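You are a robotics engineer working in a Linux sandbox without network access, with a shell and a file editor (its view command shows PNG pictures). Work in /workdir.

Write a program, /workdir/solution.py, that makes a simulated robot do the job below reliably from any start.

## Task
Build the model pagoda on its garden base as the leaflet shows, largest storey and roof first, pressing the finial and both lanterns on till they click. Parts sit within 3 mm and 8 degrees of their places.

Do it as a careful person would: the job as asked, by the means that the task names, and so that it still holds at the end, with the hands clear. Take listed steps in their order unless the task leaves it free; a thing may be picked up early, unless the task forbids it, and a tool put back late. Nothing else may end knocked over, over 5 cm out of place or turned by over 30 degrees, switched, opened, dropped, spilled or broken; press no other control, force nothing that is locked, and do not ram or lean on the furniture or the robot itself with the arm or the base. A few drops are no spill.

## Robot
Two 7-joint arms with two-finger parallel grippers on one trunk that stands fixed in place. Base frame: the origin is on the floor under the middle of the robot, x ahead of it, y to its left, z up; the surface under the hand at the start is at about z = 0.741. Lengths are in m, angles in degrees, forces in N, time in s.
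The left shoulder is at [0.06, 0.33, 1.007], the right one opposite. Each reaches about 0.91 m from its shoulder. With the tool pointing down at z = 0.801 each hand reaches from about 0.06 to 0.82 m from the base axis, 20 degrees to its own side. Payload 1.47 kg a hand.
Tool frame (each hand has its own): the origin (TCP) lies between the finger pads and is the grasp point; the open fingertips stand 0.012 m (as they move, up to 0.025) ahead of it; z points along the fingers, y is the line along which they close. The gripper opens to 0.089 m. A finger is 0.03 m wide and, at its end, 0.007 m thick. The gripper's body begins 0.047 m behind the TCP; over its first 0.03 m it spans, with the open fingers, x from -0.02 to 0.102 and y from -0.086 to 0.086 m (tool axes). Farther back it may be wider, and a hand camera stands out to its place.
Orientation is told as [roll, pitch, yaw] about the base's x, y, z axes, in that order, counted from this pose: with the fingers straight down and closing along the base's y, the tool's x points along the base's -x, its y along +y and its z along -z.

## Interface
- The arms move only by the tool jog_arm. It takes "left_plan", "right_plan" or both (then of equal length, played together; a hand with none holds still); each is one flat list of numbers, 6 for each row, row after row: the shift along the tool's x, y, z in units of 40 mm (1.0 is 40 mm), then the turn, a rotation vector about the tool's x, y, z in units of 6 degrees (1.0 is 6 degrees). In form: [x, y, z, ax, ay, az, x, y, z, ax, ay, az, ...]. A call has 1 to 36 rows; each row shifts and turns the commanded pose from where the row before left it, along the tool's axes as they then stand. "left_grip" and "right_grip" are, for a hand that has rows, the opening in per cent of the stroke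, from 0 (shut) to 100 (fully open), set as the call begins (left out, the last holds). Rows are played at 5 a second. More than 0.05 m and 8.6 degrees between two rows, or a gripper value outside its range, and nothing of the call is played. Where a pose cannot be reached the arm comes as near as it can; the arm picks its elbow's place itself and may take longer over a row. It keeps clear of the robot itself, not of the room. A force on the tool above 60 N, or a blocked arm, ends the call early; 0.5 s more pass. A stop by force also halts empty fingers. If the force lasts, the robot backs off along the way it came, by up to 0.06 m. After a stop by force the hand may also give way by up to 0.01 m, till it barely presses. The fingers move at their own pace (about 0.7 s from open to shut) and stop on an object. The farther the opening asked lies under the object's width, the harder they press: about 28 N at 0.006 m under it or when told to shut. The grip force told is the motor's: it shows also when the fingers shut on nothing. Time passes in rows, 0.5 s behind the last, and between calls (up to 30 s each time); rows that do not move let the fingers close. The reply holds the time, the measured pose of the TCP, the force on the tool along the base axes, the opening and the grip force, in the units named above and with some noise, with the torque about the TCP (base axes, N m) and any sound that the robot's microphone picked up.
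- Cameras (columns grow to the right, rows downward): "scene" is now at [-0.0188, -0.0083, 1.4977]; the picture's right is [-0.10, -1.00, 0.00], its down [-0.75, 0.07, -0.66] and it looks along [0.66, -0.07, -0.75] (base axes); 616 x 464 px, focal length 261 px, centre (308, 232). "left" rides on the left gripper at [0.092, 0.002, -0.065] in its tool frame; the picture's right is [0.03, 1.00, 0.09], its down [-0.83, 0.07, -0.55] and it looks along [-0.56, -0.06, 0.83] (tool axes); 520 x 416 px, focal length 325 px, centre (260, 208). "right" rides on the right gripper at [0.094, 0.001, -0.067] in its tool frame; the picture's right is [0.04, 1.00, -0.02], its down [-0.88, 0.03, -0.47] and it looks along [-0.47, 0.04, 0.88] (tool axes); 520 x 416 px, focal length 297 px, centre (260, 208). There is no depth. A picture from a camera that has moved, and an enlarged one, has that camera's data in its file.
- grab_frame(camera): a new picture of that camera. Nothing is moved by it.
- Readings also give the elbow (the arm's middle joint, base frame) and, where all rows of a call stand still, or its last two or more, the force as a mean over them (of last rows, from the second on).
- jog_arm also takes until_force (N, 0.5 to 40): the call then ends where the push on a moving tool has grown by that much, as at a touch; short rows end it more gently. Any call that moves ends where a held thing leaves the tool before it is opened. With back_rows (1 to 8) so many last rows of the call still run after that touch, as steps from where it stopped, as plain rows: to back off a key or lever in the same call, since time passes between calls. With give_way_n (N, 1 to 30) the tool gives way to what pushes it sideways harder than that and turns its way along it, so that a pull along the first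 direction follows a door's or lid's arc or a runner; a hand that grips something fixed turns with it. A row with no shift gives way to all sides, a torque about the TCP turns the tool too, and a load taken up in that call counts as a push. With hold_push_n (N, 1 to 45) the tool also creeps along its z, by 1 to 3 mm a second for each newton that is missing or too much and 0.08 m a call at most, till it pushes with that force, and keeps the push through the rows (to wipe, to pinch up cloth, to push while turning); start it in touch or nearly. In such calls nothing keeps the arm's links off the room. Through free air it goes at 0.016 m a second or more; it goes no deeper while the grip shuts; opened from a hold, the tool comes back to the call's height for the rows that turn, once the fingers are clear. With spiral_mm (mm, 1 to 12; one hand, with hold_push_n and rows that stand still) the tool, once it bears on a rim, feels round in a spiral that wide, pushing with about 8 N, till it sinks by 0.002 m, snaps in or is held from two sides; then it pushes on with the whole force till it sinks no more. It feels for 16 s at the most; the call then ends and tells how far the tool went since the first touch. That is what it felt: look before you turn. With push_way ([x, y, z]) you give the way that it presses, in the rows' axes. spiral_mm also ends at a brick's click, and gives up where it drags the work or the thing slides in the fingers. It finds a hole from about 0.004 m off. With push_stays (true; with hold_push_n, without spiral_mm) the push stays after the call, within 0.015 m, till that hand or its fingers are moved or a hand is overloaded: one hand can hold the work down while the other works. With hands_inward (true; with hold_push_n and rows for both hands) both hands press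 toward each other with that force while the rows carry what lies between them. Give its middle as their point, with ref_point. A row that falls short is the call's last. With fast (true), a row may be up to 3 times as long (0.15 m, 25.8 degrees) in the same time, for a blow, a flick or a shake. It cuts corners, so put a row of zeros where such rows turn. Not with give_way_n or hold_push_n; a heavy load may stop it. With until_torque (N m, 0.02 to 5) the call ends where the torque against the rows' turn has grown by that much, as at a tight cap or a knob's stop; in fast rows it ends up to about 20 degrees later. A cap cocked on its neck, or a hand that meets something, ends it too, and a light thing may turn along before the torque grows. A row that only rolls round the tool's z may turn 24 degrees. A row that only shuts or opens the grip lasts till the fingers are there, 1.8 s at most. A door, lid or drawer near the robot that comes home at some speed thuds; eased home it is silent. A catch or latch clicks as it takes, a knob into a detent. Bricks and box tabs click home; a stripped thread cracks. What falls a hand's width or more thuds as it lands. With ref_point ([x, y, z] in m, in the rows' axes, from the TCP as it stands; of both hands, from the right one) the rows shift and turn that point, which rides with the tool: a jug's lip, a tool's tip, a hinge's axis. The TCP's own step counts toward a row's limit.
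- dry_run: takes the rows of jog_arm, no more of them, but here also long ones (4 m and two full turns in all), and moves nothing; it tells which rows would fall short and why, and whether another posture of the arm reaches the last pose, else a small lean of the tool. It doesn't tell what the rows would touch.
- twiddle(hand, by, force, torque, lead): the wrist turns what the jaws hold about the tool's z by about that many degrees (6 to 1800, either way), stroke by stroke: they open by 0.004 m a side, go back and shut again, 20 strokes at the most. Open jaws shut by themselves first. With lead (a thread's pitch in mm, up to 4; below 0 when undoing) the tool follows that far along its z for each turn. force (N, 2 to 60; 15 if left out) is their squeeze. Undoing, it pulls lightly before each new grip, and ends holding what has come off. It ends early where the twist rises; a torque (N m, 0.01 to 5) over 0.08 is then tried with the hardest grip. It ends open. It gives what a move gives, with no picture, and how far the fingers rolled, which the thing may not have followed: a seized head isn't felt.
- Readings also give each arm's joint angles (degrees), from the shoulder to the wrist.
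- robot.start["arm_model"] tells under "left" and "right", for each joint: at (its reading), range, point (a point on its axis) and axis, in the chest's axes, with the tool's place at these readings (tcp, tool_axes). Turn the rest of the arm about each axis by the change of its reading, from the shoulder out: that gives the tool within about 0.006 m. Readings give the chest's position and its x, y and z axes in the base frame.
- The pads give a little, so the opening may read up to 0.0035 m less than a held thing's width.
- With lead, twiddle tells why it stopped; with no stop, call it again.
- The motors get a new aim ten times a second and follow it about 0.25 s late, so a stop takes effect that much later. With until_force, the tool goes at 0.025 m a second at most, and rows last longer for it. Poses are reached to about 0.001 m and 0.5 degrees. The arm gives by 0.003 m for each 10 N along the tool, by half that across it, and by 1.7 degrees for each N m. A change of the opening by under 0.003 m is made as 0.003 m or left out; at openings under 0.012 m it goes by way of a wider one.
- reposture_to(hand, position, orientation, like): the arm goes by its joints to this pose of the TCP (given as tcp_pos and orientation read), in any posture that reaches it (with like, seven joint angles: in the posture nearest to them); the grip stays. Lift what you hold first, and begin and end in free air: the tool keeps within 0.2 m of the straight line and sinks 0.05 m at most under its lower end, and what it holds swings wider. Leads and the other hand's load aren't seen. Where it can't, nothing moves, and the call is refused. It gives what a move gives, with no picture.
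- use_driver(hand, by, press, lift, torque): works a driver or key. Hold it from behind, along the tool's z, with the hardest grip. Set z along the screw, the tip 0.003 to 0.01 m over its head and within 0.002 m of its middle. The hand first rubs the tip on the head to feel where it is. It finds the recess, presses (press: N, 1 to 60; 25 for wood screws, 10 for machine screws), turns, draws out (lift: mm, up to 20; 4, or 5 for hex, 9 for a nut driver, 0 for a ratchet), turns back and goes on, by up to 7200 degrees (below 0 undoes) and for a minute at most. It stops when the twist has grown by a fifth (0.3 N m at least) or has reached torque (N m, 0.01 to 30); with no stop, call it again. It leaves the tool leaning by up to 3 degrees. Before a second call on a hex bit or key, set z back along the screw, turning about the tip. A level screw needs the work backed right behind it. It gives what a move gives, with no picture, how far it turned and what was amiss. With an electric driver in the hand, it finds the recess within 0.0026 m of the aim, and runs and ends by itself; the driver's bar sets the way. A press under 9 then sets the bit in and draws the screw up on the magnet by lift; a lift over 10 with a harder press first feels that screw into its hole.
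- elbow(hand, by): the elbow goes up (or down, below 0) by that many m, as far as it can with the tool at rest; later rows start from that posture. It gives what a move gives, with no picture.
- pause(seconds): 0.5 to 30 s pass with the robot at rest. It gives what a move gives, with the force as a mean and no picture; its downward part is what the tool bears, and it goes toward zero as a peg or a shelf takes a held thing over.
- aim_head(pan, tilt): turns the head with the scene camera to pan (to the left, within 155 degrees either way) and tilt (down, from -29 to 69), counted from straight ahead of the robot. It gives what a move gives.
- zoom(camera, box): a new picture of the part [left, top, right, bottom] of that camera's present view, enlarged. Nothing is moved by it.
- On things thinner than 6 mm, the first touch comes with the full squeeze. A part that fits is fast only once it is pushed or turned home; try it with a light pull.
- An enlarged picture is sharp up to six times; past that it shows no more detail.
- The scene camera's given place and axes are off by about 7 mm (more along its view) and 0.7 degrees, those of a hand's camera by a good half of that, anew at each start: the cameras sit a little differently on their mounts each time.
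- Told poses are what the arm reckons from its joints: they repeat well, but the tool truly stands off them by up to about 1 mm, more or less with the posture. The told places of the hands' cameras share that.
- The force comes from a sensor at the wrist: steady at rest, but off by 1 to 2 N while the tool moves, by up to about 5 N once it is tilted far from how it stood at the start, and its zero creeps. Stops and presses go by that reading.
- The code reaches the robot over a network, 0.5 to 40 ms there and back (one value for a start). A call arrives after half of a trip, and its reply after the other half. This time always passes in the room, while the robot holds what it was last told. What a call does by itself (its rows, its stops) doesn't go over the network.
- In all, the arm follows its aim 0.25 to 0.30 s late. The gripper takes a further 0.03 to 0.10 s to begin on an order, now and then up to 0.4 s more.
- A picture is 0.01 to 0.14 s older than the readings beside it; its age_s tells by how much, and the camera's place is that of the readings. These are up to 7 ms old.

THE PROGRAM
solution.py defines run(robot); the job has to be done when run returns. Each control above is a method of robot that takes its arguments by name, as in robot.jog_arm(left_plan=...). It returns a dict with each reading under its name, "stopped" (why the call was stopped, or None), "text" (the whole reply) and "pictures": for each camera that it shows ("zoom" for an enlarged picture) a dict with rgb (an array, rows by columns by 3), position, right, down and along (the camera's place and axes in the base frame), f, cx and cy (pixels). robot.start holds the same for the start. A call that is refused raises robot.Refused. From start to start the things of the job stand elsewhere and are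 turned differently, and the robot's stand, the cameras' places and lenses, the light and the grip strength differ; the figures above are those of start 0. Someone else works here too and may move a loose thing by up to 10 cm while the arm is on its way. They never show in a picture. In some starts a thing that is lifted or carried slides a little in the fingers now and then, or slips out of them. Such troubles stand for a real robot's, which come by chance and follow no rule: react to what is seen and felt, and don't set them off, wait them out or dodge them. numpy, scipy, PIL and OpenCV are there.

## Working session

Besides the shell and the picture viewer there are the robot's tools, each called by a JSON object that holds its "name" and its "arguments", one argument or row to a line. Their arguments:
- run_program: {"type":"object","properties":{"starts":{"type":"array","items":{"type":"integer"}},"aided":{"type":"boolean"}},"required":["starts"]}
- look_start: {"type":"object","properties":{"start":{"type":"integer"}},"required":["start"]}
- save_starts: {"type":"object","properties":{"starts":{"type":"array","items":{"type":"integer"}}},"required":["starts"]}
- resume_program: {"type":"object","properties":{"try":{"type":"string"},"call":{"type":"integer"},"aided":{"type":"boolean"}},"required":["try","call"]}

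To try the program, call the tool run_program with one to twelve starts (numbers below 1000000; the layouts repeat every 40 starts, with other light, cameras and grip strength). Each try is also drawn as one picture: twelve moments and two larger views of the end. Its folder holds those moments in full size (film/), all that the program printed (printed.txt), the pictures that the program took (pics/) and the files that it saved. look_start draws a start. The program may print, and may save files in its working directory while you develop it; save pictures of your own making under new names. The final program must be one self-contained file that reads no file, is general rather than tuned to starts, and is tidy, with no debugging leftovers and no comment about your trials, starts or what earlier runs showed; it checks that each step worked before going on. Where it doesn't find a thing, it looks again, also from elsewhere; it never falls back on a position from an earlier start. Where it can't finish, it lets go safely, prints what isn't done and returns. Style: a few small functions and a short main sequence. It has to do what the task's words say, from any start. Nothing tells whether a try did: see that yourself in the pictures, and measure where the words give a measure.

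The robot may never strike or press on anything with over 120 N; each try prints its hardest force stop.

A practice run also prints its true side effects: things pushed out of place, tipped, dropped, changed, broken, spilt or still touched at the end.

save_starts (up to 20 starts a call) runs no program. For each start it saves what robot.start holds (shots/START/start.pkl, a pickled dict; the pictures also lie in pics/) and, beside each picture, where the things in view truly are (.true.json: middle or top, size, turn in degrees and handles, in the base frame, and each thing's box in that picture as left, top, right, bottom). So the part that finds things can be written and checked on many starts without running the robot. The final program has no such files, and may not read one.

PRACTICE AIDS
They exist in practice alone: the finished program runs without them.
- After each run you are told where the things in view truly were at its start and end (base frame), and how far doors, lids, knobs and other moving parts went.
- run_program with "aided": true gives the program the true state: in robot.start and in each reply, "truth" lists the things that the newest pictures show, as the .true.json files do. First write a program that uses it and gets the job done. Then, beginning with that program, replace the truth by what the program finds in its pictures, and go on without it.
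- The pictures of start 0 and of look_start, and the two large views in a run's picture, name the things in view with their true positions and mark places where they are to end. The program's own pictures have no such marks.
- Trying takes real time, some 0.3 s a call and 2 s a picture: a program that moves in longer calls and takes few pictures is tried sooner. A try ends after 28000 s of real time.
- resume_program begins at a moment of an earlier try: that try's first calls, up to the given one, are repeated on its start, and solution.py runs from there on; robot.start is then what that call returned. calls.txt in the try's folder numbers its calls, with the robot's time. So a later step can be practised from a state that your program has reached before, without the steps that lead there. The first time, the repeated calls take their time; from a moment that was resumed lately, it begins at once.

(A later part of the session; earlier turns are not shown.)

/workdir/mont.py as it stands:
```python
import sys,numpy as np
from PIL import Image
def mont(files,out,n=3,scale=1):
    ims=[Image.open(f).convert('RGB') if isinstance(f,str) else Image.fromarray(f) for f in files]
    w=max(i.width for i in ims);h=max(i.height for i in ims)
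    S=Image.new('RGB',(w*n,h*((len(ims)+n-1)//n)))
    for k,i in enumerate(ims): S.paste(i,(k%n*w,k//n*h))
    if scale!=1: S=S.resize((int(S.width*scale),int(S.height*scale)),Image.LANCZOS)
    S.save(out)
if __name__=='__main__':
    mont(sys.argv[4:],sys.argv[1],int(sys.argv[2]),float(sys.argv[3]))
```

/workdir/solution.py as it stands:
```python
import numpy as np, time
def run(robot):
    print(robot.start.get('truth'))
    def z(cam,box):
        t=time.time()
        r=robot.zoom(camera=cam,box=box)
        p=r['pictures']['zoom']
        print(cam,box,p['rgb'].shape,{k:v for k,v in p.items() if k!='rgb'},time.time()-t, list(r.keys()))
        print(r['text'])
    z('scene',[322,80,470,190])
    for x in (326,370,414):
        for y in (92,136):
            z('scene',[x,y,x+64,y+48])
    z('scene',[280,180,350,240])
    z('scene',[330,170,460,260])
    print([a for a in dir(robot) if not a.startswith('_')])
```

```bash
mkdir -p /workdir/dev; cd /workdir/dev; cat > xlib.py <<'E'
import numpy as np, time, pickle
from scipy.spatial.transform import Rotation as Rot
DOWN=np.diag([-1.,1,-1])
def rz(a): return Rot.from_euler('z',a,degrees=True).as_matrix()
def ry(a): return Rot.from_euler('y',a,degrees=True).as_matrix()
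def rx(a): return Rot.from_euler('x',a,degrees=True).as_matrix()
def att(head,tilt=0):
    "camera side toward heading; fingers lean toward heading by tilt"
    return rz(head)@ry(-tilt)@np.diag([1.,-1,-1])
class X:
    def __init__(s,robot): s.r=robot; s.last=dict(robot.start); s.log=[]
    def call(s,name,**k):
        t=time.time()
        r=getattr(s.r,name)(**k)
        s.dt=time.time()-t
        for a,b in r.items():
            if a!='pictures': s.last[a]=b
        return r
    def pose(s,h):
        return np.array(s.last[h+'_tcp_pos']),Rot.from_euler('xyz',s.last[h+'_orientation'],degrees=True).as_matrix()@DOWN
    def rows(s,h,p,R,step=.04,turn=7):
        p0,R0=s.pose(h)
        rv=Rot.from_matrix(R0.T@R).as_rotvec()
        n=int(max(1,np.ceil(np.linalg.norm(p-p0)/step),np.ceil(np.degrees(np.linalg.norm(rv))/turn)))
        out=[]
        for i in range(n):
            Ri=R0@Rot.from_rotvec(rv*i/n).as_matrix()
            out.append(np.r_[Ri.T@(p-p0)/n/.04,np.degrees(rv)/n/6])
        return np.array(out)
    def go(s,h,p,R=None,grip=None,step=.04,still=0,**k):
        p=np.array(p,float)
        if R is None: R=s.pose(h)[1]
        rows=s.rows(h,p,R,step)
        rows=np.vstack([rows,np.zeros((still,6))])
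        if grip is not None: k[h+'_grip']=float(np.clip(grip/.089*100,0,100))
        for i in range(0,len(rows),36):
            r=s.call('jog_arm',**{h+'_plan':rows[i:i+36].ravel().tolist()},**k)
        q,Q=s.pose(h)
        print('go',h,np.round(p,4),'err',np.round((q-p)*1000,1),round(np.degrees(Rot.from_matrix(Q.T@R).magnitude()),2),r['stopped'],s.last[h+'_joint angles'],'F',s.last[h+'_contact_force'],'w',s.last[h+'_width'],'t',s.last['t'],round(s.dt,2))
        return r
    def repost(s,h,p,R,like=None):
        k=dict(hand=h,position=[float(v) for v in p],orientation=Rot.from_matrix(R@DOWN).as_euler('xyz',degrees=True).tolist())
        if like is not None: k['like']=[float(v) for v in like]
        try: r=s.call('reposture_to',**k)
        except s.r.Refused as e:
            print('refused',e); return None
        print('repost',s.last[h+'_tcp_pos'],s.last[h+'_joint angles'],s.last['t'],round(s.dt,2))
        return r
    def frame(s,cam,tag=''):
        r=s.call('grab_frame',camera=cam); p=dict(r['pictures'][cam])
        s.keep(p,cam,tag,r); return p
    def keep(s,p,cam,tag,r):
        p.update(cam=cam,tag=tag,truth=r.get('truth'),poses={h:s.pose(h) for h in('left','right')},widths={h:s.last[h+'_width'] for h in('left','right')}); s.log.append(p)
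    def zoom(s,cam,pic,pt,span,tag=''):
        d=np.array(pt)-pic['position']; z=d@pic['along']
        u=pic['cx']+pic['f']*(d@pic['right'])/z; v=pic['cy']+pic['f']*(d@pic['down'])/z
        H,W=pic['rgb'].shape[:2]
        hh=min(H/2,max(H/12,pic['f']*span/z/2)); hw=hh*W/H
        u=np.clip(u,hw,W-hw); v=np.clip(v,hh,H-hh)
        r=s.call('zoom',camera=cam,box=[int(round(a)) for a in (u-hw,v-hh,u+hw,v+hh)])
        p=dict(r['pictures']['zoom']); s.keep(p,cam,tag+'z',r); return p
    def save(s): pickle.dump(s.log,open('log.pkl','wb'))
E
cat > e1.py <<'E'
def run(robot):
    x=X(robot)
    B=np.array([.645,-.025,.765])
    r=x.go('left',[.42,.35,1.06]); print(r.keys(), r['pictures'].keys(), type(r['pictures'])); print(r['text'])
    x.go('right',[.42,-.35,1.06])
    x.repost('right',[.42,-.3,1.06],att(0),like=[5,-10,0,110,0,75,0])
    r=x.call('dry_run',right_plan=[5,0,0,0,0,0,10,0,0,0,0,0]); print(r)
    for head,tilt,z in ((0,0,.93),(60,0,.9),(120,0,.9),(175,0,.9),(90,0,.85),(30,30,.85),(0,45,.83),(-60,0,.9),(-120,0,.9)):
        R=att(head,tilt)
        cam=np.array([.093,0,-.066]); al=R@np.array([-.4,0,.92])
        c=B-al*((z+ (R@cam)[2]-B[2])/-al[2])
        x.go('right',c-R@cam,R,still=2)
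        p=x.frame('right'); print(x.dt)
        x.zoom('right',p,B,.15)
    print(p['truth'])
    x.save()
E
cat xlib.py e1.py > ../solution.py
```

```text
(no output)
```

{"name": "run_program", "arguments": {
  "starts": [10],
  "aided": true
}}

```text
start 10: the program ran to its end; ended at 34 s after 31 calls; force stops 0; side effects: none; picture: runs/006_start10/film.png
truly, at the start (base frame, m): pagoda storey middle [0.576, -0.215, 0.776], turned 110.0 degrees; pagoda roof middle [0.695, 0.243, 0.767], turned -173.0 degrees; pagoda storey middle [0.607, -0.401, 0.773], turned 22.0 degrees; pagoda roof middle [0.697, 0.114, 0.767], turned -89.0 degrees; pagoda storey middle [0.597, -0.141, 0.773], turned -40.0 degrees; pagoda roof middle [0.575, 0.263, 0.767], turned -96.0 degrees; pagoda storey middle [0.583, -0.299, 0.773], turned 17.0 degrees; pagoda roof middle [0.579, 0.151, 0.767], turned 156.0 degrees; pagoda storey middle [0.649, -0.159, 0.773], turned -100.0 degrees; pagoda roof middle [0.735, 0.355, 0.767], turned -99.0 degrees; heart pillar middle [0.743, -0.41, 0.889], turned 60.0 degrees; spire block middle [0.684, -0.208, 0.763], turned -168.0 degrees; ringed spire middle [0.531, -0.19, 0.769], turned -77.0 degrees; stone stair middle [0.671, -0.402, 0.764], turned -172.0 degrees; stone lantern middle [0.738, -0.265, 0.776], turned -146.0 degrees; stone lantern middle [0.714, -0.374, 0.766], turned -103.0 degrees
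truly, at the end (base frame, m): pagoda storey middle [0.576, -0.215, 0.776], turned 110.0 degrees; pagoda roof middle [0.695, 0.243, 0.767], turned -173.0 degrees; pagoda roof middle [0.697, 0.114, 0.767], turned -89.0 degrees; pagoda storey middle [0.597, -0.141, 0.773], turned -40.0 degrees; pagoda roof middle [0.575, 0.263, 0.767], turned -96.0 degrees; pagoda roof middle [0.579, 0.151, 0.767], turned 156.0 degrees; pagoda storey middle [0.649, -0.159, 0.773], turned -100.0 degrees; pagoda roof middle [0.735, 0.355, 0.767], turned -99.0 degrees; heart pillar middle [0.743, -0.41, 0.889], turned 60.0 degrees; spire block middle [0.684, -0.208, 0.763], turned -168.0 degrees; ringed spire middle [0.531, -0.19, 0.769], turned -77.0 degrees; stone lantern middle [0.738, -0.265, 0.776], turned -146.0 degrees; garden base middle [0.67, -0.026, 0.771], turned -88.0 degrees; green craft board middle [0.651, -0.026, 0.768], turned -88.0 degrees; calculator plus button middle [0.808, 0.089, 0.765], slid to -0.0 (shut 0.0, open 0.002); calculator minus button middle [0.833, 0.084, 0.765], slid to -0.0 (shut 0.0, open 0.002)
truly, parts that move: calculator plus button slides from 0 (shut) to 2 (open) mm: -0 at the start, -0 to -0 on the way, -0 at the end; calculator minus button slides from 0 (shut) to 2 (open) mm: -0 at the start, -0 to -0 on the way, -0 at the end
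5252380371
go right [ 0.6478 -0.0201  0.9   ] err [-0.  -0.2 -0.8] 0.32 None [53.5, 52.3, -46.9, 63.6, 36.1, 77.9, 131.8] F [-0.2, -0.1, -0.1] w 0.0889 t 33.5 1.74
0.3637373447418213
[{'name': 'pagoda storey', 'centre': [0.576, -0.215, 0.776], 'size': [0.05, 0.05, 0.038], 'yaw': 110.0, 'tilt': 0, 'foot_top_z': [0.757, 0.796]}, {'name': 'pagoda roof', 'centre': [0.695, 0.243, 0.767], 'size': [0.099, 0.099, 0.02], 'yaw': -173.0, 'tilt': 0, 'foot_top_z': [0.757, 0.777]}, {'name': 'pagoda storey', 'centre': [0.607, -0.401, 0.773], 'size': [0.045, 0.045, 0.032], 'yaw': 22.0, 'tilt': 0, 'foot_top_z': [0.757, 0.789]}, {'name': 'pagoda roof', 'centre': [0.697, 0.114, 0.767], 'size': [0.092, 0.092, 0.02], 'yaw': -89.0, 'tilt': 0, 'foot_top_z': [0.757, 0.777]}, {'name': 'pagoda storey', 'centre': [0.597, -0.141, 0.773], 'size': [0.04, 0.04, 0.032], 'yaw': -40.0, 'tilt': 0, 'foot_top_z': [0.757, 0.789]}, {'name': 'pagoda roof', 'centre': [0.575, 0.263, 0.767], 'size': [0.084, 0.084, 0.02], 'yaw': -96.0, 'tilt': 0, 'foot_top_z': [0.757, 0.777]}, {'name': 'pagoda storey', 'centre': [0.583, -0.299, 0.773], 'size': [0.035, 0.035, 0.032], 'yaw': 17.0, 'tilt': 0, 'foot_top_z': [0.757, 0.789]}, {'name': 'pagoda roof', 'centre': [0.579, 0.151, 0.767], 'size': [0.076, 0.076, 0.02], 'yaw': 156.0, 'tilt': 0, 'foot_top_z': [0.757, 0.777]}, {'name': 'pagoda storey', 'centre': [0.649, -0.159, 0.773], 'size': [0.031, 0.031, 0.032], 'yaw': -100.0, 'tilt': 0, 'foot_top_z': [0.757, 0.789]}, {'name': 'pagoda roof', 'centre': [0.735, 0.355, 0.767], 'size': [0.069, 0.069, 0.02], 'yaw': -99.0, 'tilt': 0, 'foot_top_z': [0.757, 0.777]}, {'name': 'heart pillar', 'centre': [0.743, -0.41, 0.889], 'size': [0.01, 0.01, 0.263], 'yaw': 60.0, 'tilt': 0, 'foot_top_z': [0.757, 1.02]}, {'name': 'spire block', 'centre':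 [0.684, -0.208, 0.763], 'size': [0.023, 0.023, 0.011], 'yaw': -168.0, 'tilt': 0, 'foot_top_z': [0.757, 0.769]}, {'name': 'ringed spire', 'centre': [0.531, -0.19, 0.769], 'size': [0.017, 0.017, 0.038], 'yaw': -77.0, 'tilt': 0, 'foot_top_z': [0.75, 0.788]}, {'name': 'stone stair', 'centre': [0.671, -0.402, 0.764], 'size': [0.029, 0.021, 0.013], 'yaw': -172.0, 'tilt': 0, 'foot_top_z': [0.757, 0.771]}, {'name': 'stone lantern', 'centre': [0.738, -0.265, 0.776], 'size': [0.02, 0.02, 0.037], 'yaw': -146.0, 'tilt': 0, 'foot_top_z': [0.757, 0.794]}, {'name': 'stone lantern', 'centre': [0.714, -0.374, 0.766], 'size': [0.02, 0.02, 0.037], 'yaw': -103.0, 'tilt': 86, 'foot_top_z': [0.752, 0.781]}]
```

```bash
cd /workdir; d=$(ls -d runs/*|tail -1); ls $d $d/pics | head -70 | tr '\n' ' '; cut -c1-900 $d/printed.txt; head -5 $d/calls.txt | cut -c1-300
```

```text
runs/006_start10: calls.txt film film.png log.pkl pics printed.txt solution.py  runs/006_start10/pics: 000_left.json 000_left.png 000_right.json 000_right.png 000_scene.json 000_scene.png 007_right.json 007_right.png 008_zoom.json 008_zoom.png 011_right.json 011_right.png 012_zoom.json 012_zoom.png 014_right.json 014_right.png 015_zoom.json 015_zoom.png 018_right.json 018_right.png 019_zoom.json 019_zoom.png 021_right.json 021_right.png 022_zoom.json 022_zoom.png 025_right.json 025_right.png 026_zoom.json 026_zoom.png 028_right.json 028_right.png 029_zoom.json 029_zoom.png 032_right.json 032_right.png 033_zoom.json 033_zoom.png 035_right.json 035_right.png 036_zoom.json 036_zoom.png go left [0.42 0.35 1.06] err [-0.5 -0.4 -0.7] 0.2 None [20.9, -24.8, -19.5, 124.3, -8.0, 79.4, -175.5] F [-0.7, 0.1, 0.0] w 0.0889 t 2.0 1.53
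dict_keys(['stopped', 'text', 't', 'left_tcp_pos', 'left_orientation', 'left_contact_force', 'left_wrist_torque', 'left_width', 'left_grasp_force', 'left_joint angles', 'left_elbow', 'right_tcp_pos', 'right_orientation', 'right_contact_force', 'right_wrist_torque', 'right_width', 'right_grasp_force', 'right_joint angles', 'right_elbow', "left joints allow a turn about the tool's z of", 'chest position', 'chest axes', 'head pan, tilt', 'truth', 'pictures']) dict_keys([]) <class 'dict'>
t: 2.0
left_tcp_pos: [0.4195, 0.3496, 1.0593]
left_orientation: [-0.2, 0.0, -0.1]
left_contact_force: [-0.7, 0.1, 0.0]
left_wrist_torque: [-0.04, -0.09, 0.01]
left_width: 0.0889
left_grasp_force: 0.0
left_joint angles: [20.9, -24.8, -19.5, 124.3, -8.0, 79.4, -175.5]
left_elbow: [-0.0068, 0.374, 1.2942]
right_tcp_pos: [0.3196, -0.635, 1.0297]
right_orientation: [0.0, 0.0, 0.0]
right_contact_force: [-0.3, -0.2, 0.1]
right_wrist_torque: [0.03, -0.04, 0.01]
right_width: 0.0889
right_grasp_force: 0.0
right_joint angles: [-24.4, -16.4, -22.2, 122.1, -6.4, 73.3, 136.1]
right_elbow: [0.0192, -0.3329, 1.302]
left joints allow a turn about the tool's z of: [0.0, -360.0]
chest position: [-0.0001, -0.0002, 1.0071]
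chest axes: [[1.0, 0.0, 0.0], [0.0, 1.0, 0.0001], [0.0, -0.0001, 1.0]]
head pan, tilt: [-0.6, 49.8]
go right [ 0.42 -0.35  1.06] err [-0.2 -0.3  0.2] 0.14 None [-13.1, -23.3, 8.1, 124.1, 3.1, 79.1, 173.8] F [0.2, -0.3, 0.1] w 0.0889 t 4.1 1.64
repost [0.42, -0.2998, 1.0596] [5.2, -23.0, -0.3, 124.3, -0.3, 78.6, 5.0] 8.1 2.99
{'stopped': None, 'text': 'right hand would fall short: row 2 (row 2: the arm is stretched; short by 0.309 m and 0.0 degrees; no clear posture reaches the last pose from here)', 'right hand would fall short': 'row 2 (row 2: the arm is stretched; short by 0.309 m and 0.0 degrees; no clear posture reaches the last pose from here)', 'truth': [{'name': 'pagoda storey', 'centre': [0.576, -0.215, 0.776], 'size': [0.05, 0.05, 0.038], 'yaw': 110.0, 'tilt': 0, 'foot_top_z': [0.757, 0.796]}, {'name': 'pagoda roof', 'centre': [0.695, 0.243, 0.767], 'size': [0.099, 0.099, 0.02], 'yaw': -173.0, 'tilt': 0, 'foot_top_z': [0.757, 0.777]}, {'name': 'pagoda storey', 'centre': [0.607, -0.401, 0.773], 'size': [0.045, 0.045, 0.032], 'yaw': 22.0, 'tilt': 0, 'foot_top_z': [0.757, 0.789]}, {'name': 'pagoda roof', 'centre': [0.697, 0.114, 0.767], 'size': [0.092, 0.092, 0.02], 'yaw': -89.0, 'tilt': 0, 'foot_top_z
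go right [ 0.6524 -0.025   0.93  ] err [-1.1 -0.1  0.9] 0.22 None [21.5, 43.4, 10.0, 60.9, -6.7, 76.3, 30.4] F [-0.1, 0.0, 0.1] w 0.0889 t 11.1 2.06
0.40700840950012207
go right [ 0.6422 -0.0299  0.9   ] err [1.1 0.3 0.6] 0.1 None [14.8, 42.6, 19.8, 69.0, -14.0, 70.7, -25.6] F [-0.2, -0.1, 0.0] w 0.0889 t 13.8 1.96
0.4048440456390381
go right [ 0.6478 -0.0299  0.9   ] err [-0.1 -0.1 -0.4] 0.32 None [9.1, 45.4, 29.5, 67.2, -21.6, 72.5, -82.7] F [-0.1, 0.0, 0.2] w 0.0889 t 16.6 2.08
0.3374779224395752
go right [ 0.6506 -0.0255  0.9   ] err [-0.6  0.1 -0.3] 0.36 None [5.5, 48.7, 37.8, 64.9, -28.4, 74.9, -134.2] F [0.1, -0.1, 0.1] w 0.0889 t 19.1 1.85
0.4269731044769287
go right [ 0.645  -0.0523  0.85  ] err [ 0.3 -0.5  0.2] 0.41 None [8.9, 44.3, 24.3, 75.8, -18.9, 64.0, -54.8] F [0.0, 0.0, 0.1] w 0.0889 t 22.7 2.58
0.31046533584594727
go right [ 0.5852 -0.0595  0.85  ] err [0.4 0.6 0.3] 0.26 None [16.0, 19.6, 10.0, 126.6, -9.3, 4.0, 3.8] F [0.2, 0.0, 0.0] w 0.0889 t 25.6 2.15
0.40312910079956055
go right [ 0.556 -0.025  0.83 ] err [-0.4 -0.4 -0.3] 0.28 None [94.2, 42.1, -58.0, 132.0, 2.1, -8.2, 51.6] F [-0.2, 0.5, 0.2] w 0.0889 t 27.6 1.35
0.3078193664550781
go right [ 0.6422 -0.0201  0.9   ] err [ 0.5 -0.3 -0.3] 0.14 None [51.1, 48.4, -39.6, 66.4, 29.7, 74.9, 74.0] F [0.1, 0.2, 0.3] w 0.0889 t 30.7 1.95
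0.4320235252380371
go right [ 0.6478 -0.0201  0.9   ] err [-0.  -0.2 -0.8] 0.32 None [53.5, 52.3, -46.9, 63.6, 36.1, 77.9, 131.8] F [-0.2, -0.1, -0.1] w 0.0889 t 33.5 1.74
0.3637373447418213
[{'name': 'pagoda storey', 'centre': [0.576, -0.215, 0.776], 'size': [0.05, 0.05, 0.038], 'yaw': 110.0, 'tilt': 0, 'foot_top_z': [0.757, 0.796]}, {'name': 'pagoda roof', 'centre': [0.695, 0.243, 0.767], 'size': [0.099, 0.099, 0.02], 'yaw': -173.0, 'tilt': 0, 'foot_top_z': [0.757, 0.777]}, {'name': 'pagoda storey', 'centre': [0.607, -0.401, 0.773], 'size': [0.045, 0.045, 0.032], 'yaw': 22.0, 'tilt': 0, 'foot_top_z': [0.757, 0.789]}, {'name': 'pagoda roof', 'centre': [0.697, 0.114, 0.767], 'size': [0.092, 0.092, 0.02], 'yaw': -89.0, 'tilt': 0, 'foot_top_z': [0.757, 0.777]}, {'name': 'pagoda storey', 'centre': [0.597, -0.141, 0.773], 'size': [0.04, 0.04, 0.032], 'yaw': -40.0, 'tilt': 0, 'foot_top_z': [0.757, 0.789]}, {'name': 'pagoda roof', 'centre': [0.575, 0.263, 0.767], 'size': [0.084, 0.084, 0.02], 'yaw': -96.0, 'tilt': 0, 'foot_top_z': [0.757, 0.777]}, {'name': 'pagoda storey', 'centre
1 2.0 s jog_arm
2 4.1 s jog_arm
3 8.1 s reposture_to
4 8.1 s dry_run
5 11.1 s jog_arm
```

```bash
cd /workdir; d=$(ls -d runs/*|tail -1); python3 mont.py pics/m.png 4 1 $(ls $d/pics/0[0-9][0-9]_{right,zoom}.png | sort | tail -n +2 | head -16); python3 -c "
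import pickle
L=pickle.load(open('$d/log.pkl','rb'))
S={}
for p in L:
    for t in p['truth']:
        if 'pagoda' not in t['name']: S[t['name']]=t
for t in S.values(): print(t)
"
```

```text
{'name': 'heart pillar', 'centre': [0.743, -0.41, 0.889], 'size': [0.01, 0.01, 0.263], 'yaw': 60.0, 'tilt': 0, 'foot_top_z': [0.757, 1.02]}
{'name': 'spire block', 'centre': [0.684, -0.208, 0.763], 'size': [0.023, 0.023, 0.011], 'yaw': -168.0, 'tilt': 0, 'foot_top_z': [0.757, 0.769]}
{'name': 'ringed spire', 'centre': [0.531, -0.19, 0.769], 'size': [0.017, 0.017, 0.038], 'yaw': -77.0, 'tilt': 0, 'foot_top_z': [0.75, 0.788]}
{'name': 'stone stair', 'centre': [0.671, -0.402, 0.764], 'size': [0.029, 0.021, 0.013], 'yaw': -172.0, 'tilt': 0, 'foot_top_z': [0.757, 0.771]}
{'name': 'stone lantern', 'centre': [0.714, -0.374, 0.766], 'size': [0.02, 0.02, 0.037], 'yaw': -103.0, 'tilt': 86, 'foot_top_z': [0.752, 0.781]}
```

View /workdir/pics/m.png

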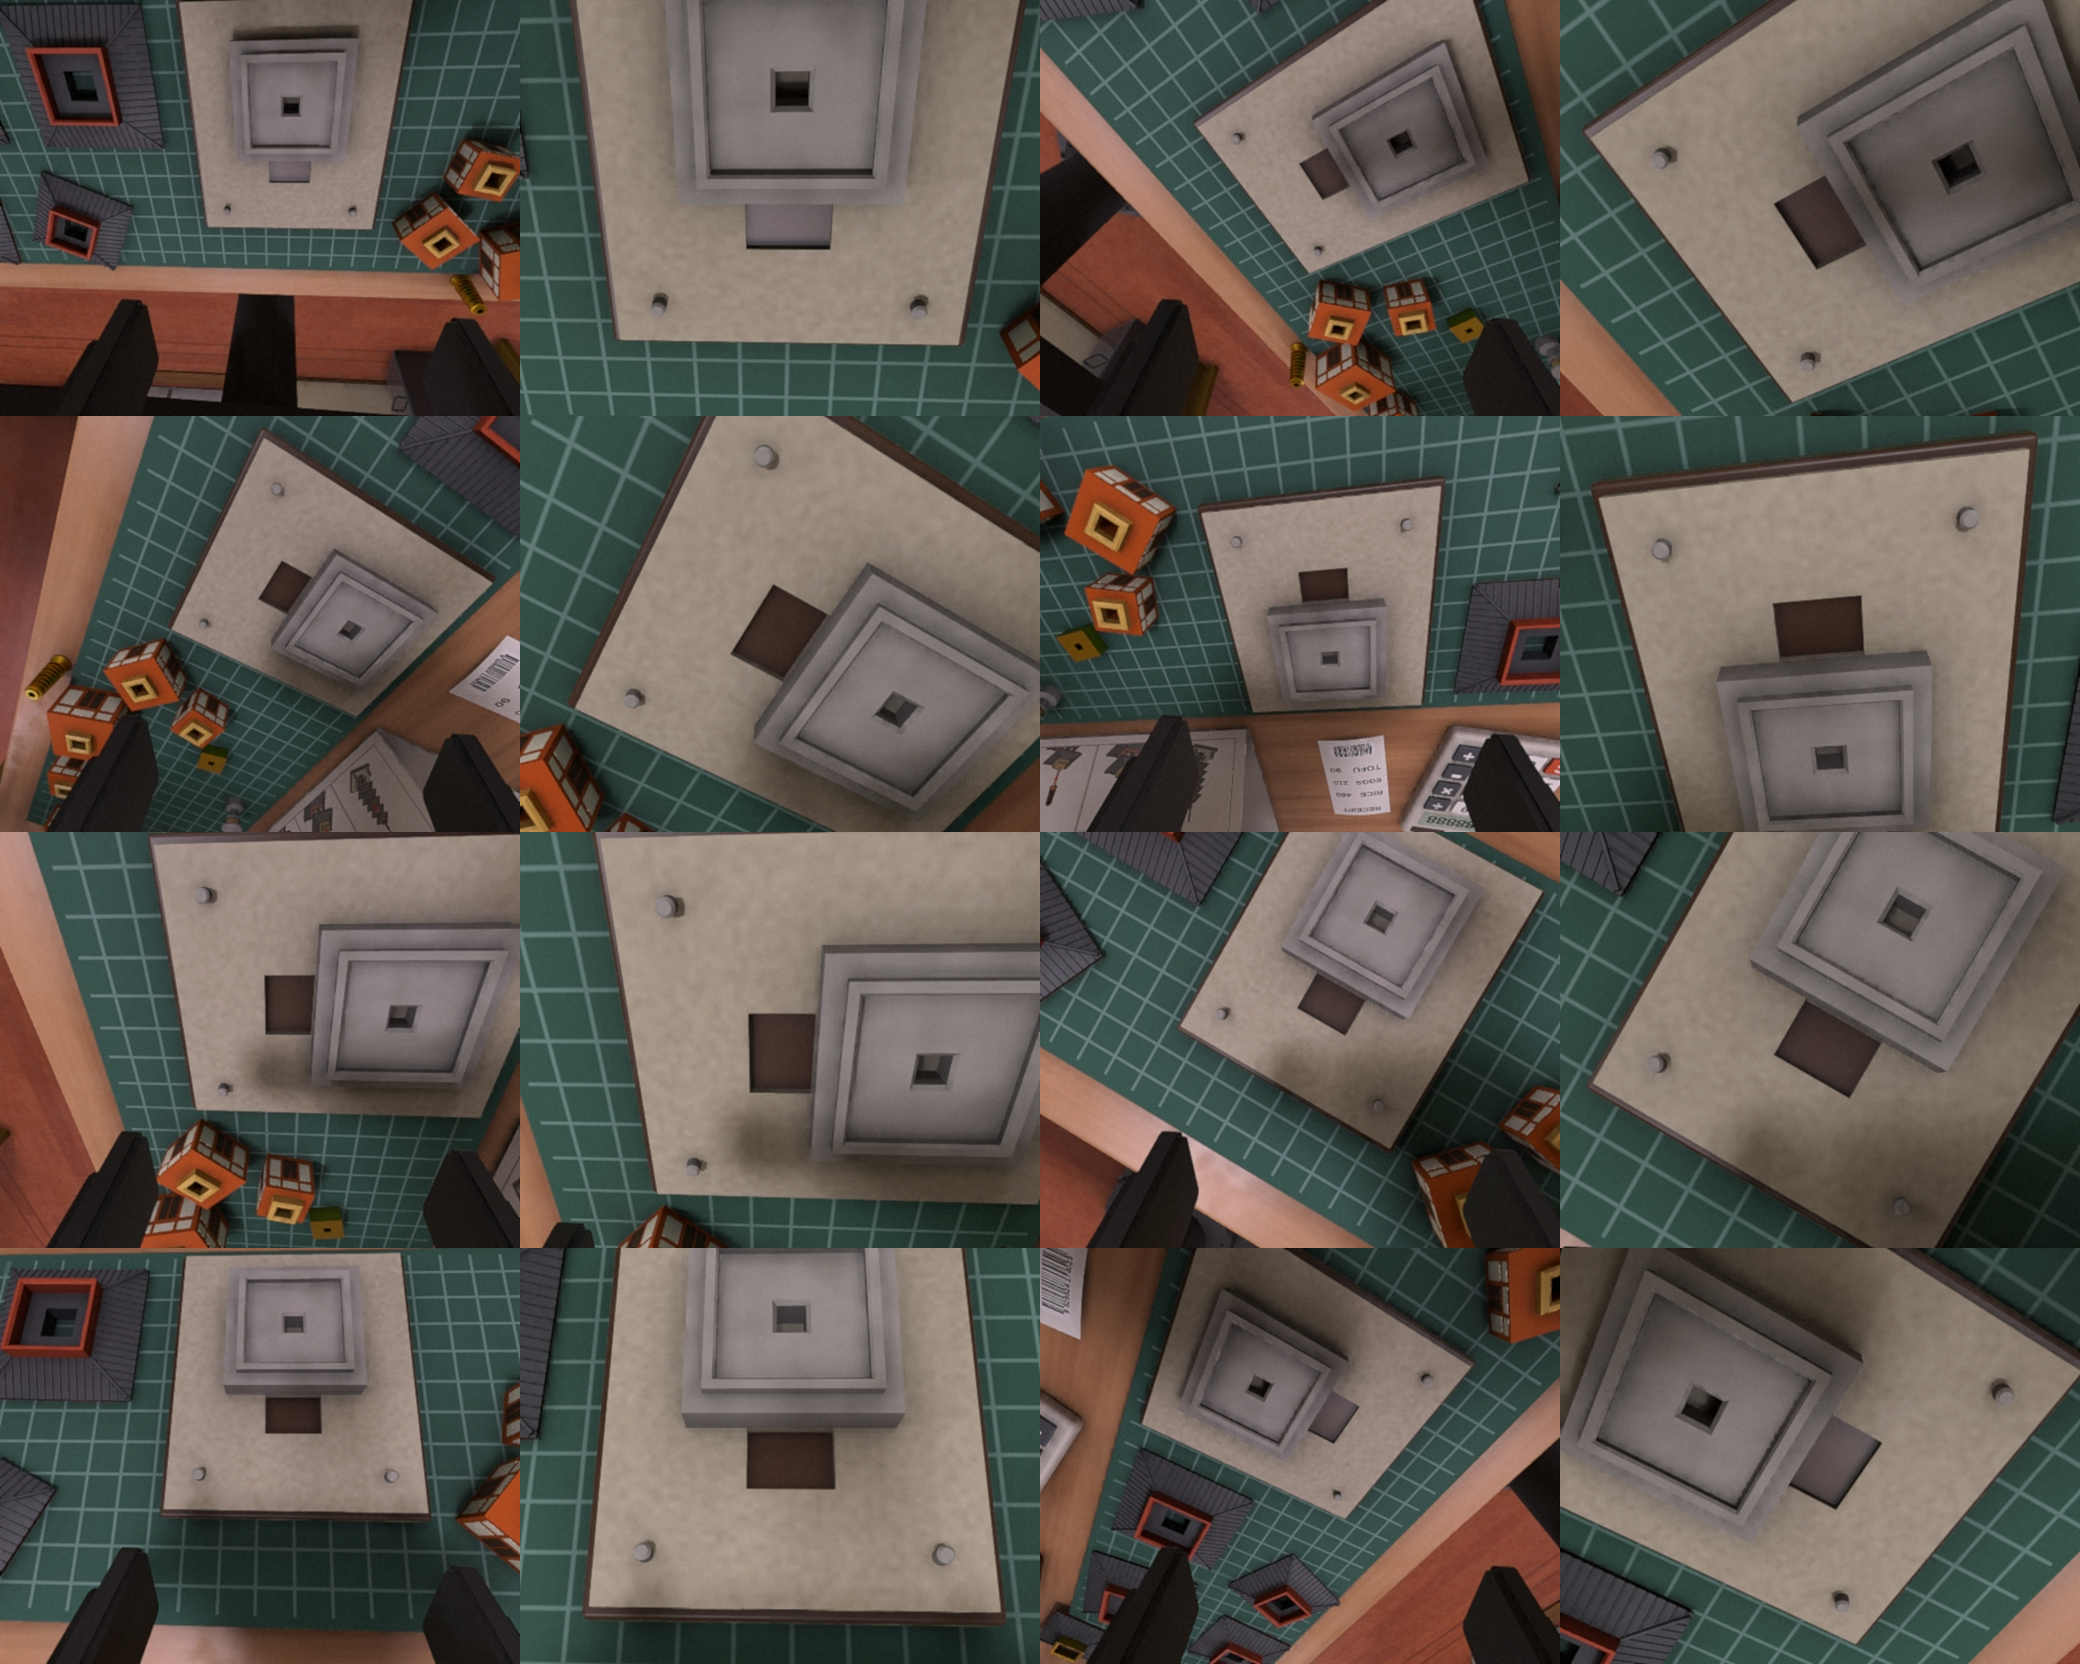

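```bash
cd /workdir/dev; cat > e2.py <<'E'
def tip(w): return .012+np.sqrt(.055**2-(w/2-.009)**2)-.04204
def run(robot):
    x=X(robot)
    x.repost('left',[.42,.3,1.06],att(-30),like=[5,-10,0,110,0,75,0])
    x.go('left',[.42,.09,.97],att(-90,100))
    x.repost('right',[.42,-.3,1.06],att(0),like=[5,-10,0,110,0,75,0])
    S=np.array([.42,-.1,1.06])
    x.go('right',S,att(0))
    for head,g in ((0,.089),(0,.03),(90,.089),(90,.05),(90,.02),(90,0)):
        x.go('right',S+[0,-.1,-.1],att(head),grip=g,still=4)
        p=x.frame('left','grip'); x.zoom('left',p,x.pose('right')[0],.1,'grip'); x.frame('right','own')
    Z=.7575
    for name,c,head,w,zt in (('lantern',[.738,-.265],120,.02,.008),('block',[.684,-.208],102,.023,.005),('spire',[.531,-.19],90,.012,.020),
            ('storey5',[.649,-.159],80,.031,.014),('storey1',[.576,-.215],110,.05,.018),('stair',[.671,-.402],98,.029,.004),('finial',[.654,-.369],120,.013,.006),('roof4',[.579,.151],66,.036,.014)):
        R=att(head)
        x.go('right',[.5,c[1] if c[1]<-.1 else -.15,.98],R,grip=w+.014)
        if name=='roof4': x.go('left',[.36,.2,1.1])
        x.go('right',c+[.84],R,still=1)
        p=x.frame('right',name+'_pre'); x.zoom('right',p,c+[Z+.015],w+.04,name+'_pre')
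        x.go('right',c+[Z+zt+tip(w)],R,step=.02,still=1)
        x.go('right',x.pose('right')[0],R,grip=0,still=3)
        x.go('right',c+[.88],R)
        x.go('right',[.5,-.2,1.0],R)
        x.go('right',S,att(90),still=1)
        if name=='roof4': x.go('left',[.42,.09,.97],att(-90,100))
        for hd,tl in ((90,0),(45,0),(90,45),(90,90)):
            x.go('right',S,att(hd,tl),still=2)
            q,Q=x.pose('right'); pt=q+Q[:,2]*(tip(w)+zt-.015)
            p=x.frame('left',name); x.zoom('left',p,pt,w+.04 if name!='roof4' else .1,name)
            if hd==45:
                p=x.frame('right',name+'_own'); x.zoom('right',p,pt,w+.04,name+'_own')
        x.go('right',[.5,-.2,1.0],R)
        if name=='roof4': x.go('left',[.36,.2,1.1])
        x.go('right',c+[.88],R)
        x.go('right',c+[Z+zt+tip(w)+.006],R)
        r=x.go('right',c+[Z+zt+tip(w)-.003],R,step=.002,until_force=3)
        x.go('right',x.pose('right')[0],R,grip=w+.014,still=3)
        x.go('right',c+[.88],R)
        x.save()
    print('\n'*30+'.'*1500)
E
cat xlib.py e2.py > ../solution.py
```

```text
(no output)
```

{"name": "run_program", "arguments": {
  "starts": [10],
  "aided": true
}}

```text
start 10: the program ran to its end; ended at 276 s after 263 calls; force stops 1, the hardest at 60 N; side effects: none; picture: runs/007_start10/film.png
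truly, at the start (base frame, m): pagoda storey middle [0.576, -0.215, 0.776], turned 110.0 degrees; pagoda roof middle [0.695, 0.243, 0.767], turned -173.0 degrees; pagoda storey middle [0.607, -0.401, 0.773], turned 22.0 degrees; pagoda roof middle [0.697, 0.114, 0.767], turned -89.0 degrees; pagoda storey middle [0.597, -0.141, 0.773], turned -40.0 degrees; pagoda roof middle [0.575, 0.263, 0.767], turned -96.0 degrees; pagoda storey middle [0.583, -0.299, 0.773], turned 17.0 degrees; pagoda roof middle [0.579, 0.151, 0.767], turned 156.0 degrees; pagoda storey middle [0.649, -0.159, 0.773], turned -100.0 degrees; pagoda roof middle [0.735, 0.355, 0.767], turned -99.0 degrees; heart pillar middle [0.743, -0.41, 0.889], turned 60.0 degrees; spire block middle [0.684, -0.208, 0.763], turned -168.0 degrees; ringed spire middle [0.531, -0.19, 0.769], turned -77.0 degrees; stone stair middle [0.671, -0.402, 0.764], turned -172.0 degrees; stone lantern middle [0.738, -0.265, 0.776], turned -146.0 degrees; stone lantern middle [0.714, -0.374, 0.766], turned -103.0 degrees
truly, at the end (base frame, m): pagoda storey middle [0.559, -0.217, 0.776], turned 94.0 degrees; pagoda roof middle [0.695, 0.243, 0.767], turned -173.0 degrees; pagoda storey middle [0.607, -0.401, 0.773], turned 22.0 degrees; pagoda roof middle [0.697, 0.114, 0.767], turned -89.0 degrees; pagoda storey middle [0.597, -0.143, 0.773], turned -44.0 degrees; pagoda roof middle [0.575, 0.263, 0.767], turned -96.0 degrees; pagoda storey middle [0.583, -0.299, 0.773], turned 17.0 degrees; pagoda roof middle [0.588, 0.122, 0.767], turned 155.0 degrees; pagoda storey middle [0.648, -0.158, 0.773], turned -100.0 degrees; pagoda roof middle [0.735, 0.355, 0.767], turned -99.0 degrees; heart pillar middle [0.744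, -0.41, 0.889], turned 60.0 degrees; spire block middle [0.685, -0.208, 0.763], turned -168.0 degrees; ringed spire middle [0.526, -0.19, 0.769], turned -82.0 degrees; stone stair middle [0.672, -0.403, 0.764], turned -172.0 degrees; spire finial middle [0.654, -0.37, 0.769], turned -168.0 degrees; stone lantern middle [0.738, -0.264, 0.776], turned -146.0 degrees
2 None [61.0, -73.6, -74.0, 155.5, 39.3, 55.5, -107.3] F [1.5, -1.1, 0.7] w 0.0889 t 267.5 1.64
go right [0.579 0.151 0.88 ] err [1.2 0.1 0.2] 0.17 None [51.5, 63.2, -26.4, 36.9, 23.7, 83.1, -30.0] F [0.1, 0.0, 0.1] w 0.0 t 271.9 4.9
go right [0.579  0.151  0.8017] err [0.2 0.4 1.1] 0.24 None [53.6, 64.6, -25.1, 47.6, 24.0, 71.5, -31.7] F [0.2, 0.1, 0.7] w 0.0 t 272.8 1.91
go right [0.579  0.151  0.7927] err [0.2 0.  8.4] 0.17 stopped in row 3 (right hand): the force on the tool changed by as much as was asked; the commanded pose now lies on the row's line, as far along as the tool got [53.6, 64.6, -25.0, 47.9, 23.9, 71.3, -31.7] F [-0.3, -0.3, 1.2] w 0.0 t 274.0 2.75
go right [0.5792 0.151  0.8011] err [-0.4  0.6 -0.2] 0.37 None [53.5, 65.2, -25.0, 46.7, 23.5, 72.1, -31.5] F [0.3, -0.3, 0.2] w 0.05 t 275.4 1.99
go right [0.579 0.151 0.88 ] err [-0.5 -0.9  0.3] 0.41 None [51.8, 61.3, -24.6, 40.2, 21.5, 81.2, -30.1] F [-0.3, -0.2, 1.0] w 0.05 t 276.4 0.81






























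............................................................................................................................................................................................................................................................................................................................................................................................................................................................................................................................................................................................................................................................................................................................................................................................................................................................................................................................................................................................................................................................................................................................................................................................................................................................................................................................................................................................................................................................................................................................................................
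```

```bash
cd /workdir; d=$(ls -d runs/*|tail -1); grep -v None $d/printed.txt | cut -c1-330 | head -14;  python3 -c "
import pickle
from mont import mont
L=pickle.load(open('$d/log.pkl','rb'))
mont([p['rgb'] for p in L if p['tag'] in ('grip','gripz','own')],'pics/m.png',6,.65)
print([(i,p['tag'],p['widths']['right']) for i,p in enumerate(L) if p['tag'].endswith('ownz')])
mont([p['rgb'] for p in L[18:] if p['tag'].endswith('z')],'pics/m2.png',6,.62)
"
```

```text
repost [0.4199, 0.3002, 1.0598] [22.1, -23.9, -14.0, 124.2, -5.8, 78.9, -19.5] 3.3 2.56
repost [0.4204, -0.2997, 1.0603] [4.4, -22.9, 0.4, 124.1, 0.0, 78.8, 4.8] 10.7 2.33
go right [ 0.738  -0.265   0.7875] err [ 0.1 -0.1  2.9] 0.45 stopped in row 5 (right hand): the force on the tool changed by as much as was asked; the commanded pose now lies on the row's line, as far along as the tool got [19.1, 56.9, -23.5, 63.9, 21.8, 63.5, -124.9] F [-0.3, 0.2, 0.5] w 0.0194 t 55.7 2.76
go right [ 0.684  -0.208   0.7844] err [0.1 0.7 3.2] 0.0 stopped in row 5 (right hand): the force on the tool changed by as much as was asked; the commanded pose now lies on the row's line, as far along as the tool got [39.4, 52.1, -40.1, 81.8, 36.3, 59.3, -110.4] F [0.0, 0.2, 0.7] w 0.0227 t 89.4 2.74
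go right [ 0.531  -0.19    0.7994] err [ 0.9  1.7 12.9] 0.17 stopped in row 1 (right hand): the force on the tool changed by as much as was asked; the commanded pose now lies on the row's line, as far along as the tool got [138.8, -34.4, -118.1, 120.1, -40.7, 50.0, -45.2] F [-0.3, 0.0, 1.3] w 0.0 t 117.7 1.67
go right [ 0.649  -0.159   0.8021] err [0.1 1.4 6.2] 0.17 stopped in row 2 (right hand): the force on the tool passed its limit at 60 N (the readings are from after the stop); the commanded pose is now the measured one [156.7, -53.7, -124.7, 87.6, -47.1, 64.2, -37.7] F [-0.4, -0.1, 0.8] w 0.0248 t 144.7 2.51
go right [ 0.649  -0.159   0.7931] err [ 0.1  1.3 15.2] 0.14 stopped in row 2 (right hand): the force on the tool changed by as much as was asked; the commanded pose now lies on the row's line, as far along as the tool got [156.7, -53.7, -124.7, 87.6, -47.2, 64.3, -37.6] F [-0.5, 0.0, 0.6] w 0.0248 t 145.7 3.18
go right [ 0.576 -0.215  0.88 ] err [-0.9 -1.2 -4.9] 0.78 stopped in row 2 (right hand): the held thing left the tool; the commanded pose is now the measured one [132.7, -40.5, -108.4, 108.1, -42.4, 64.9, -69.0] F [0.4, 0.3, 0.3] w 0.0 t 155.6 2.14
go right [ 0.576  -0.215   0.7951] err [ 3.7  5.5 24.9] 0.64 stopped in row 3 (right hand): the force on the tool changed by as much as was asked; the commanded pose now lies on the row's line, as far along as the tool got [132.9, -53.5, -106.7, 109.0, -58.0, 65.2, -60.8] F [0.6, -0.3, 1.3] w 0.0 t 174.1 3.3
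go right [ 0.671  -0.402   0.7832] err [ 0.4 -0.3  3.1] 0.22 stopped in row 5 (right hand): the force on the tool changed by as much as was asked; the commanded pose now lies on the row's line, as far along as the tool got [128.2, -66.2, -111.8, 86.3, -63.5, 71.6, -72.5] F [-0.2, -0.3, 0.6] w 0.0288 t 204.6 3.25
go right [ 0.654  -0.369   0.7854] err [-0.1 -0.2  2.8] 0.25 stopped in row 5 (right hand): the force on the tool changed by as much as was asked; the commanded pose now lies on the row's line, as far along as the tool got [126.7, -66.9, -108.0, 91.8, -66.4, 72.9, -88.7] F [0.0, 0.1, 0.6] w 0.0133 t 235.3 3.62
go right [0.579  0.151  0.7927] err [0.2 0.  8.4] 0.17 stopped in row 3 (right hand): the force on the tool changed by as much as was asked; the commanded pose now lies on the row's line, as far along as the tool got [53.6, 64.6, -25.0, 47.9, 23.9, 71.3, -31.7] F [-0.3, -0.3, 1.2] w 0.0 t 274.0 2.75


[(25, 'lantern_ownz', 0.0194), (37, 'block_ownz', 0.0227), (49, 'spire_ownz', 0.0), (61, 'storey5_ownz', 0.0252), (73, 'storey1_ownz', 0.0), (85, 'stair_ownz', 0.0288), (97, 'finial_ownz', 0.0133), (109, 'roof4_ownz', 0.0)]
```

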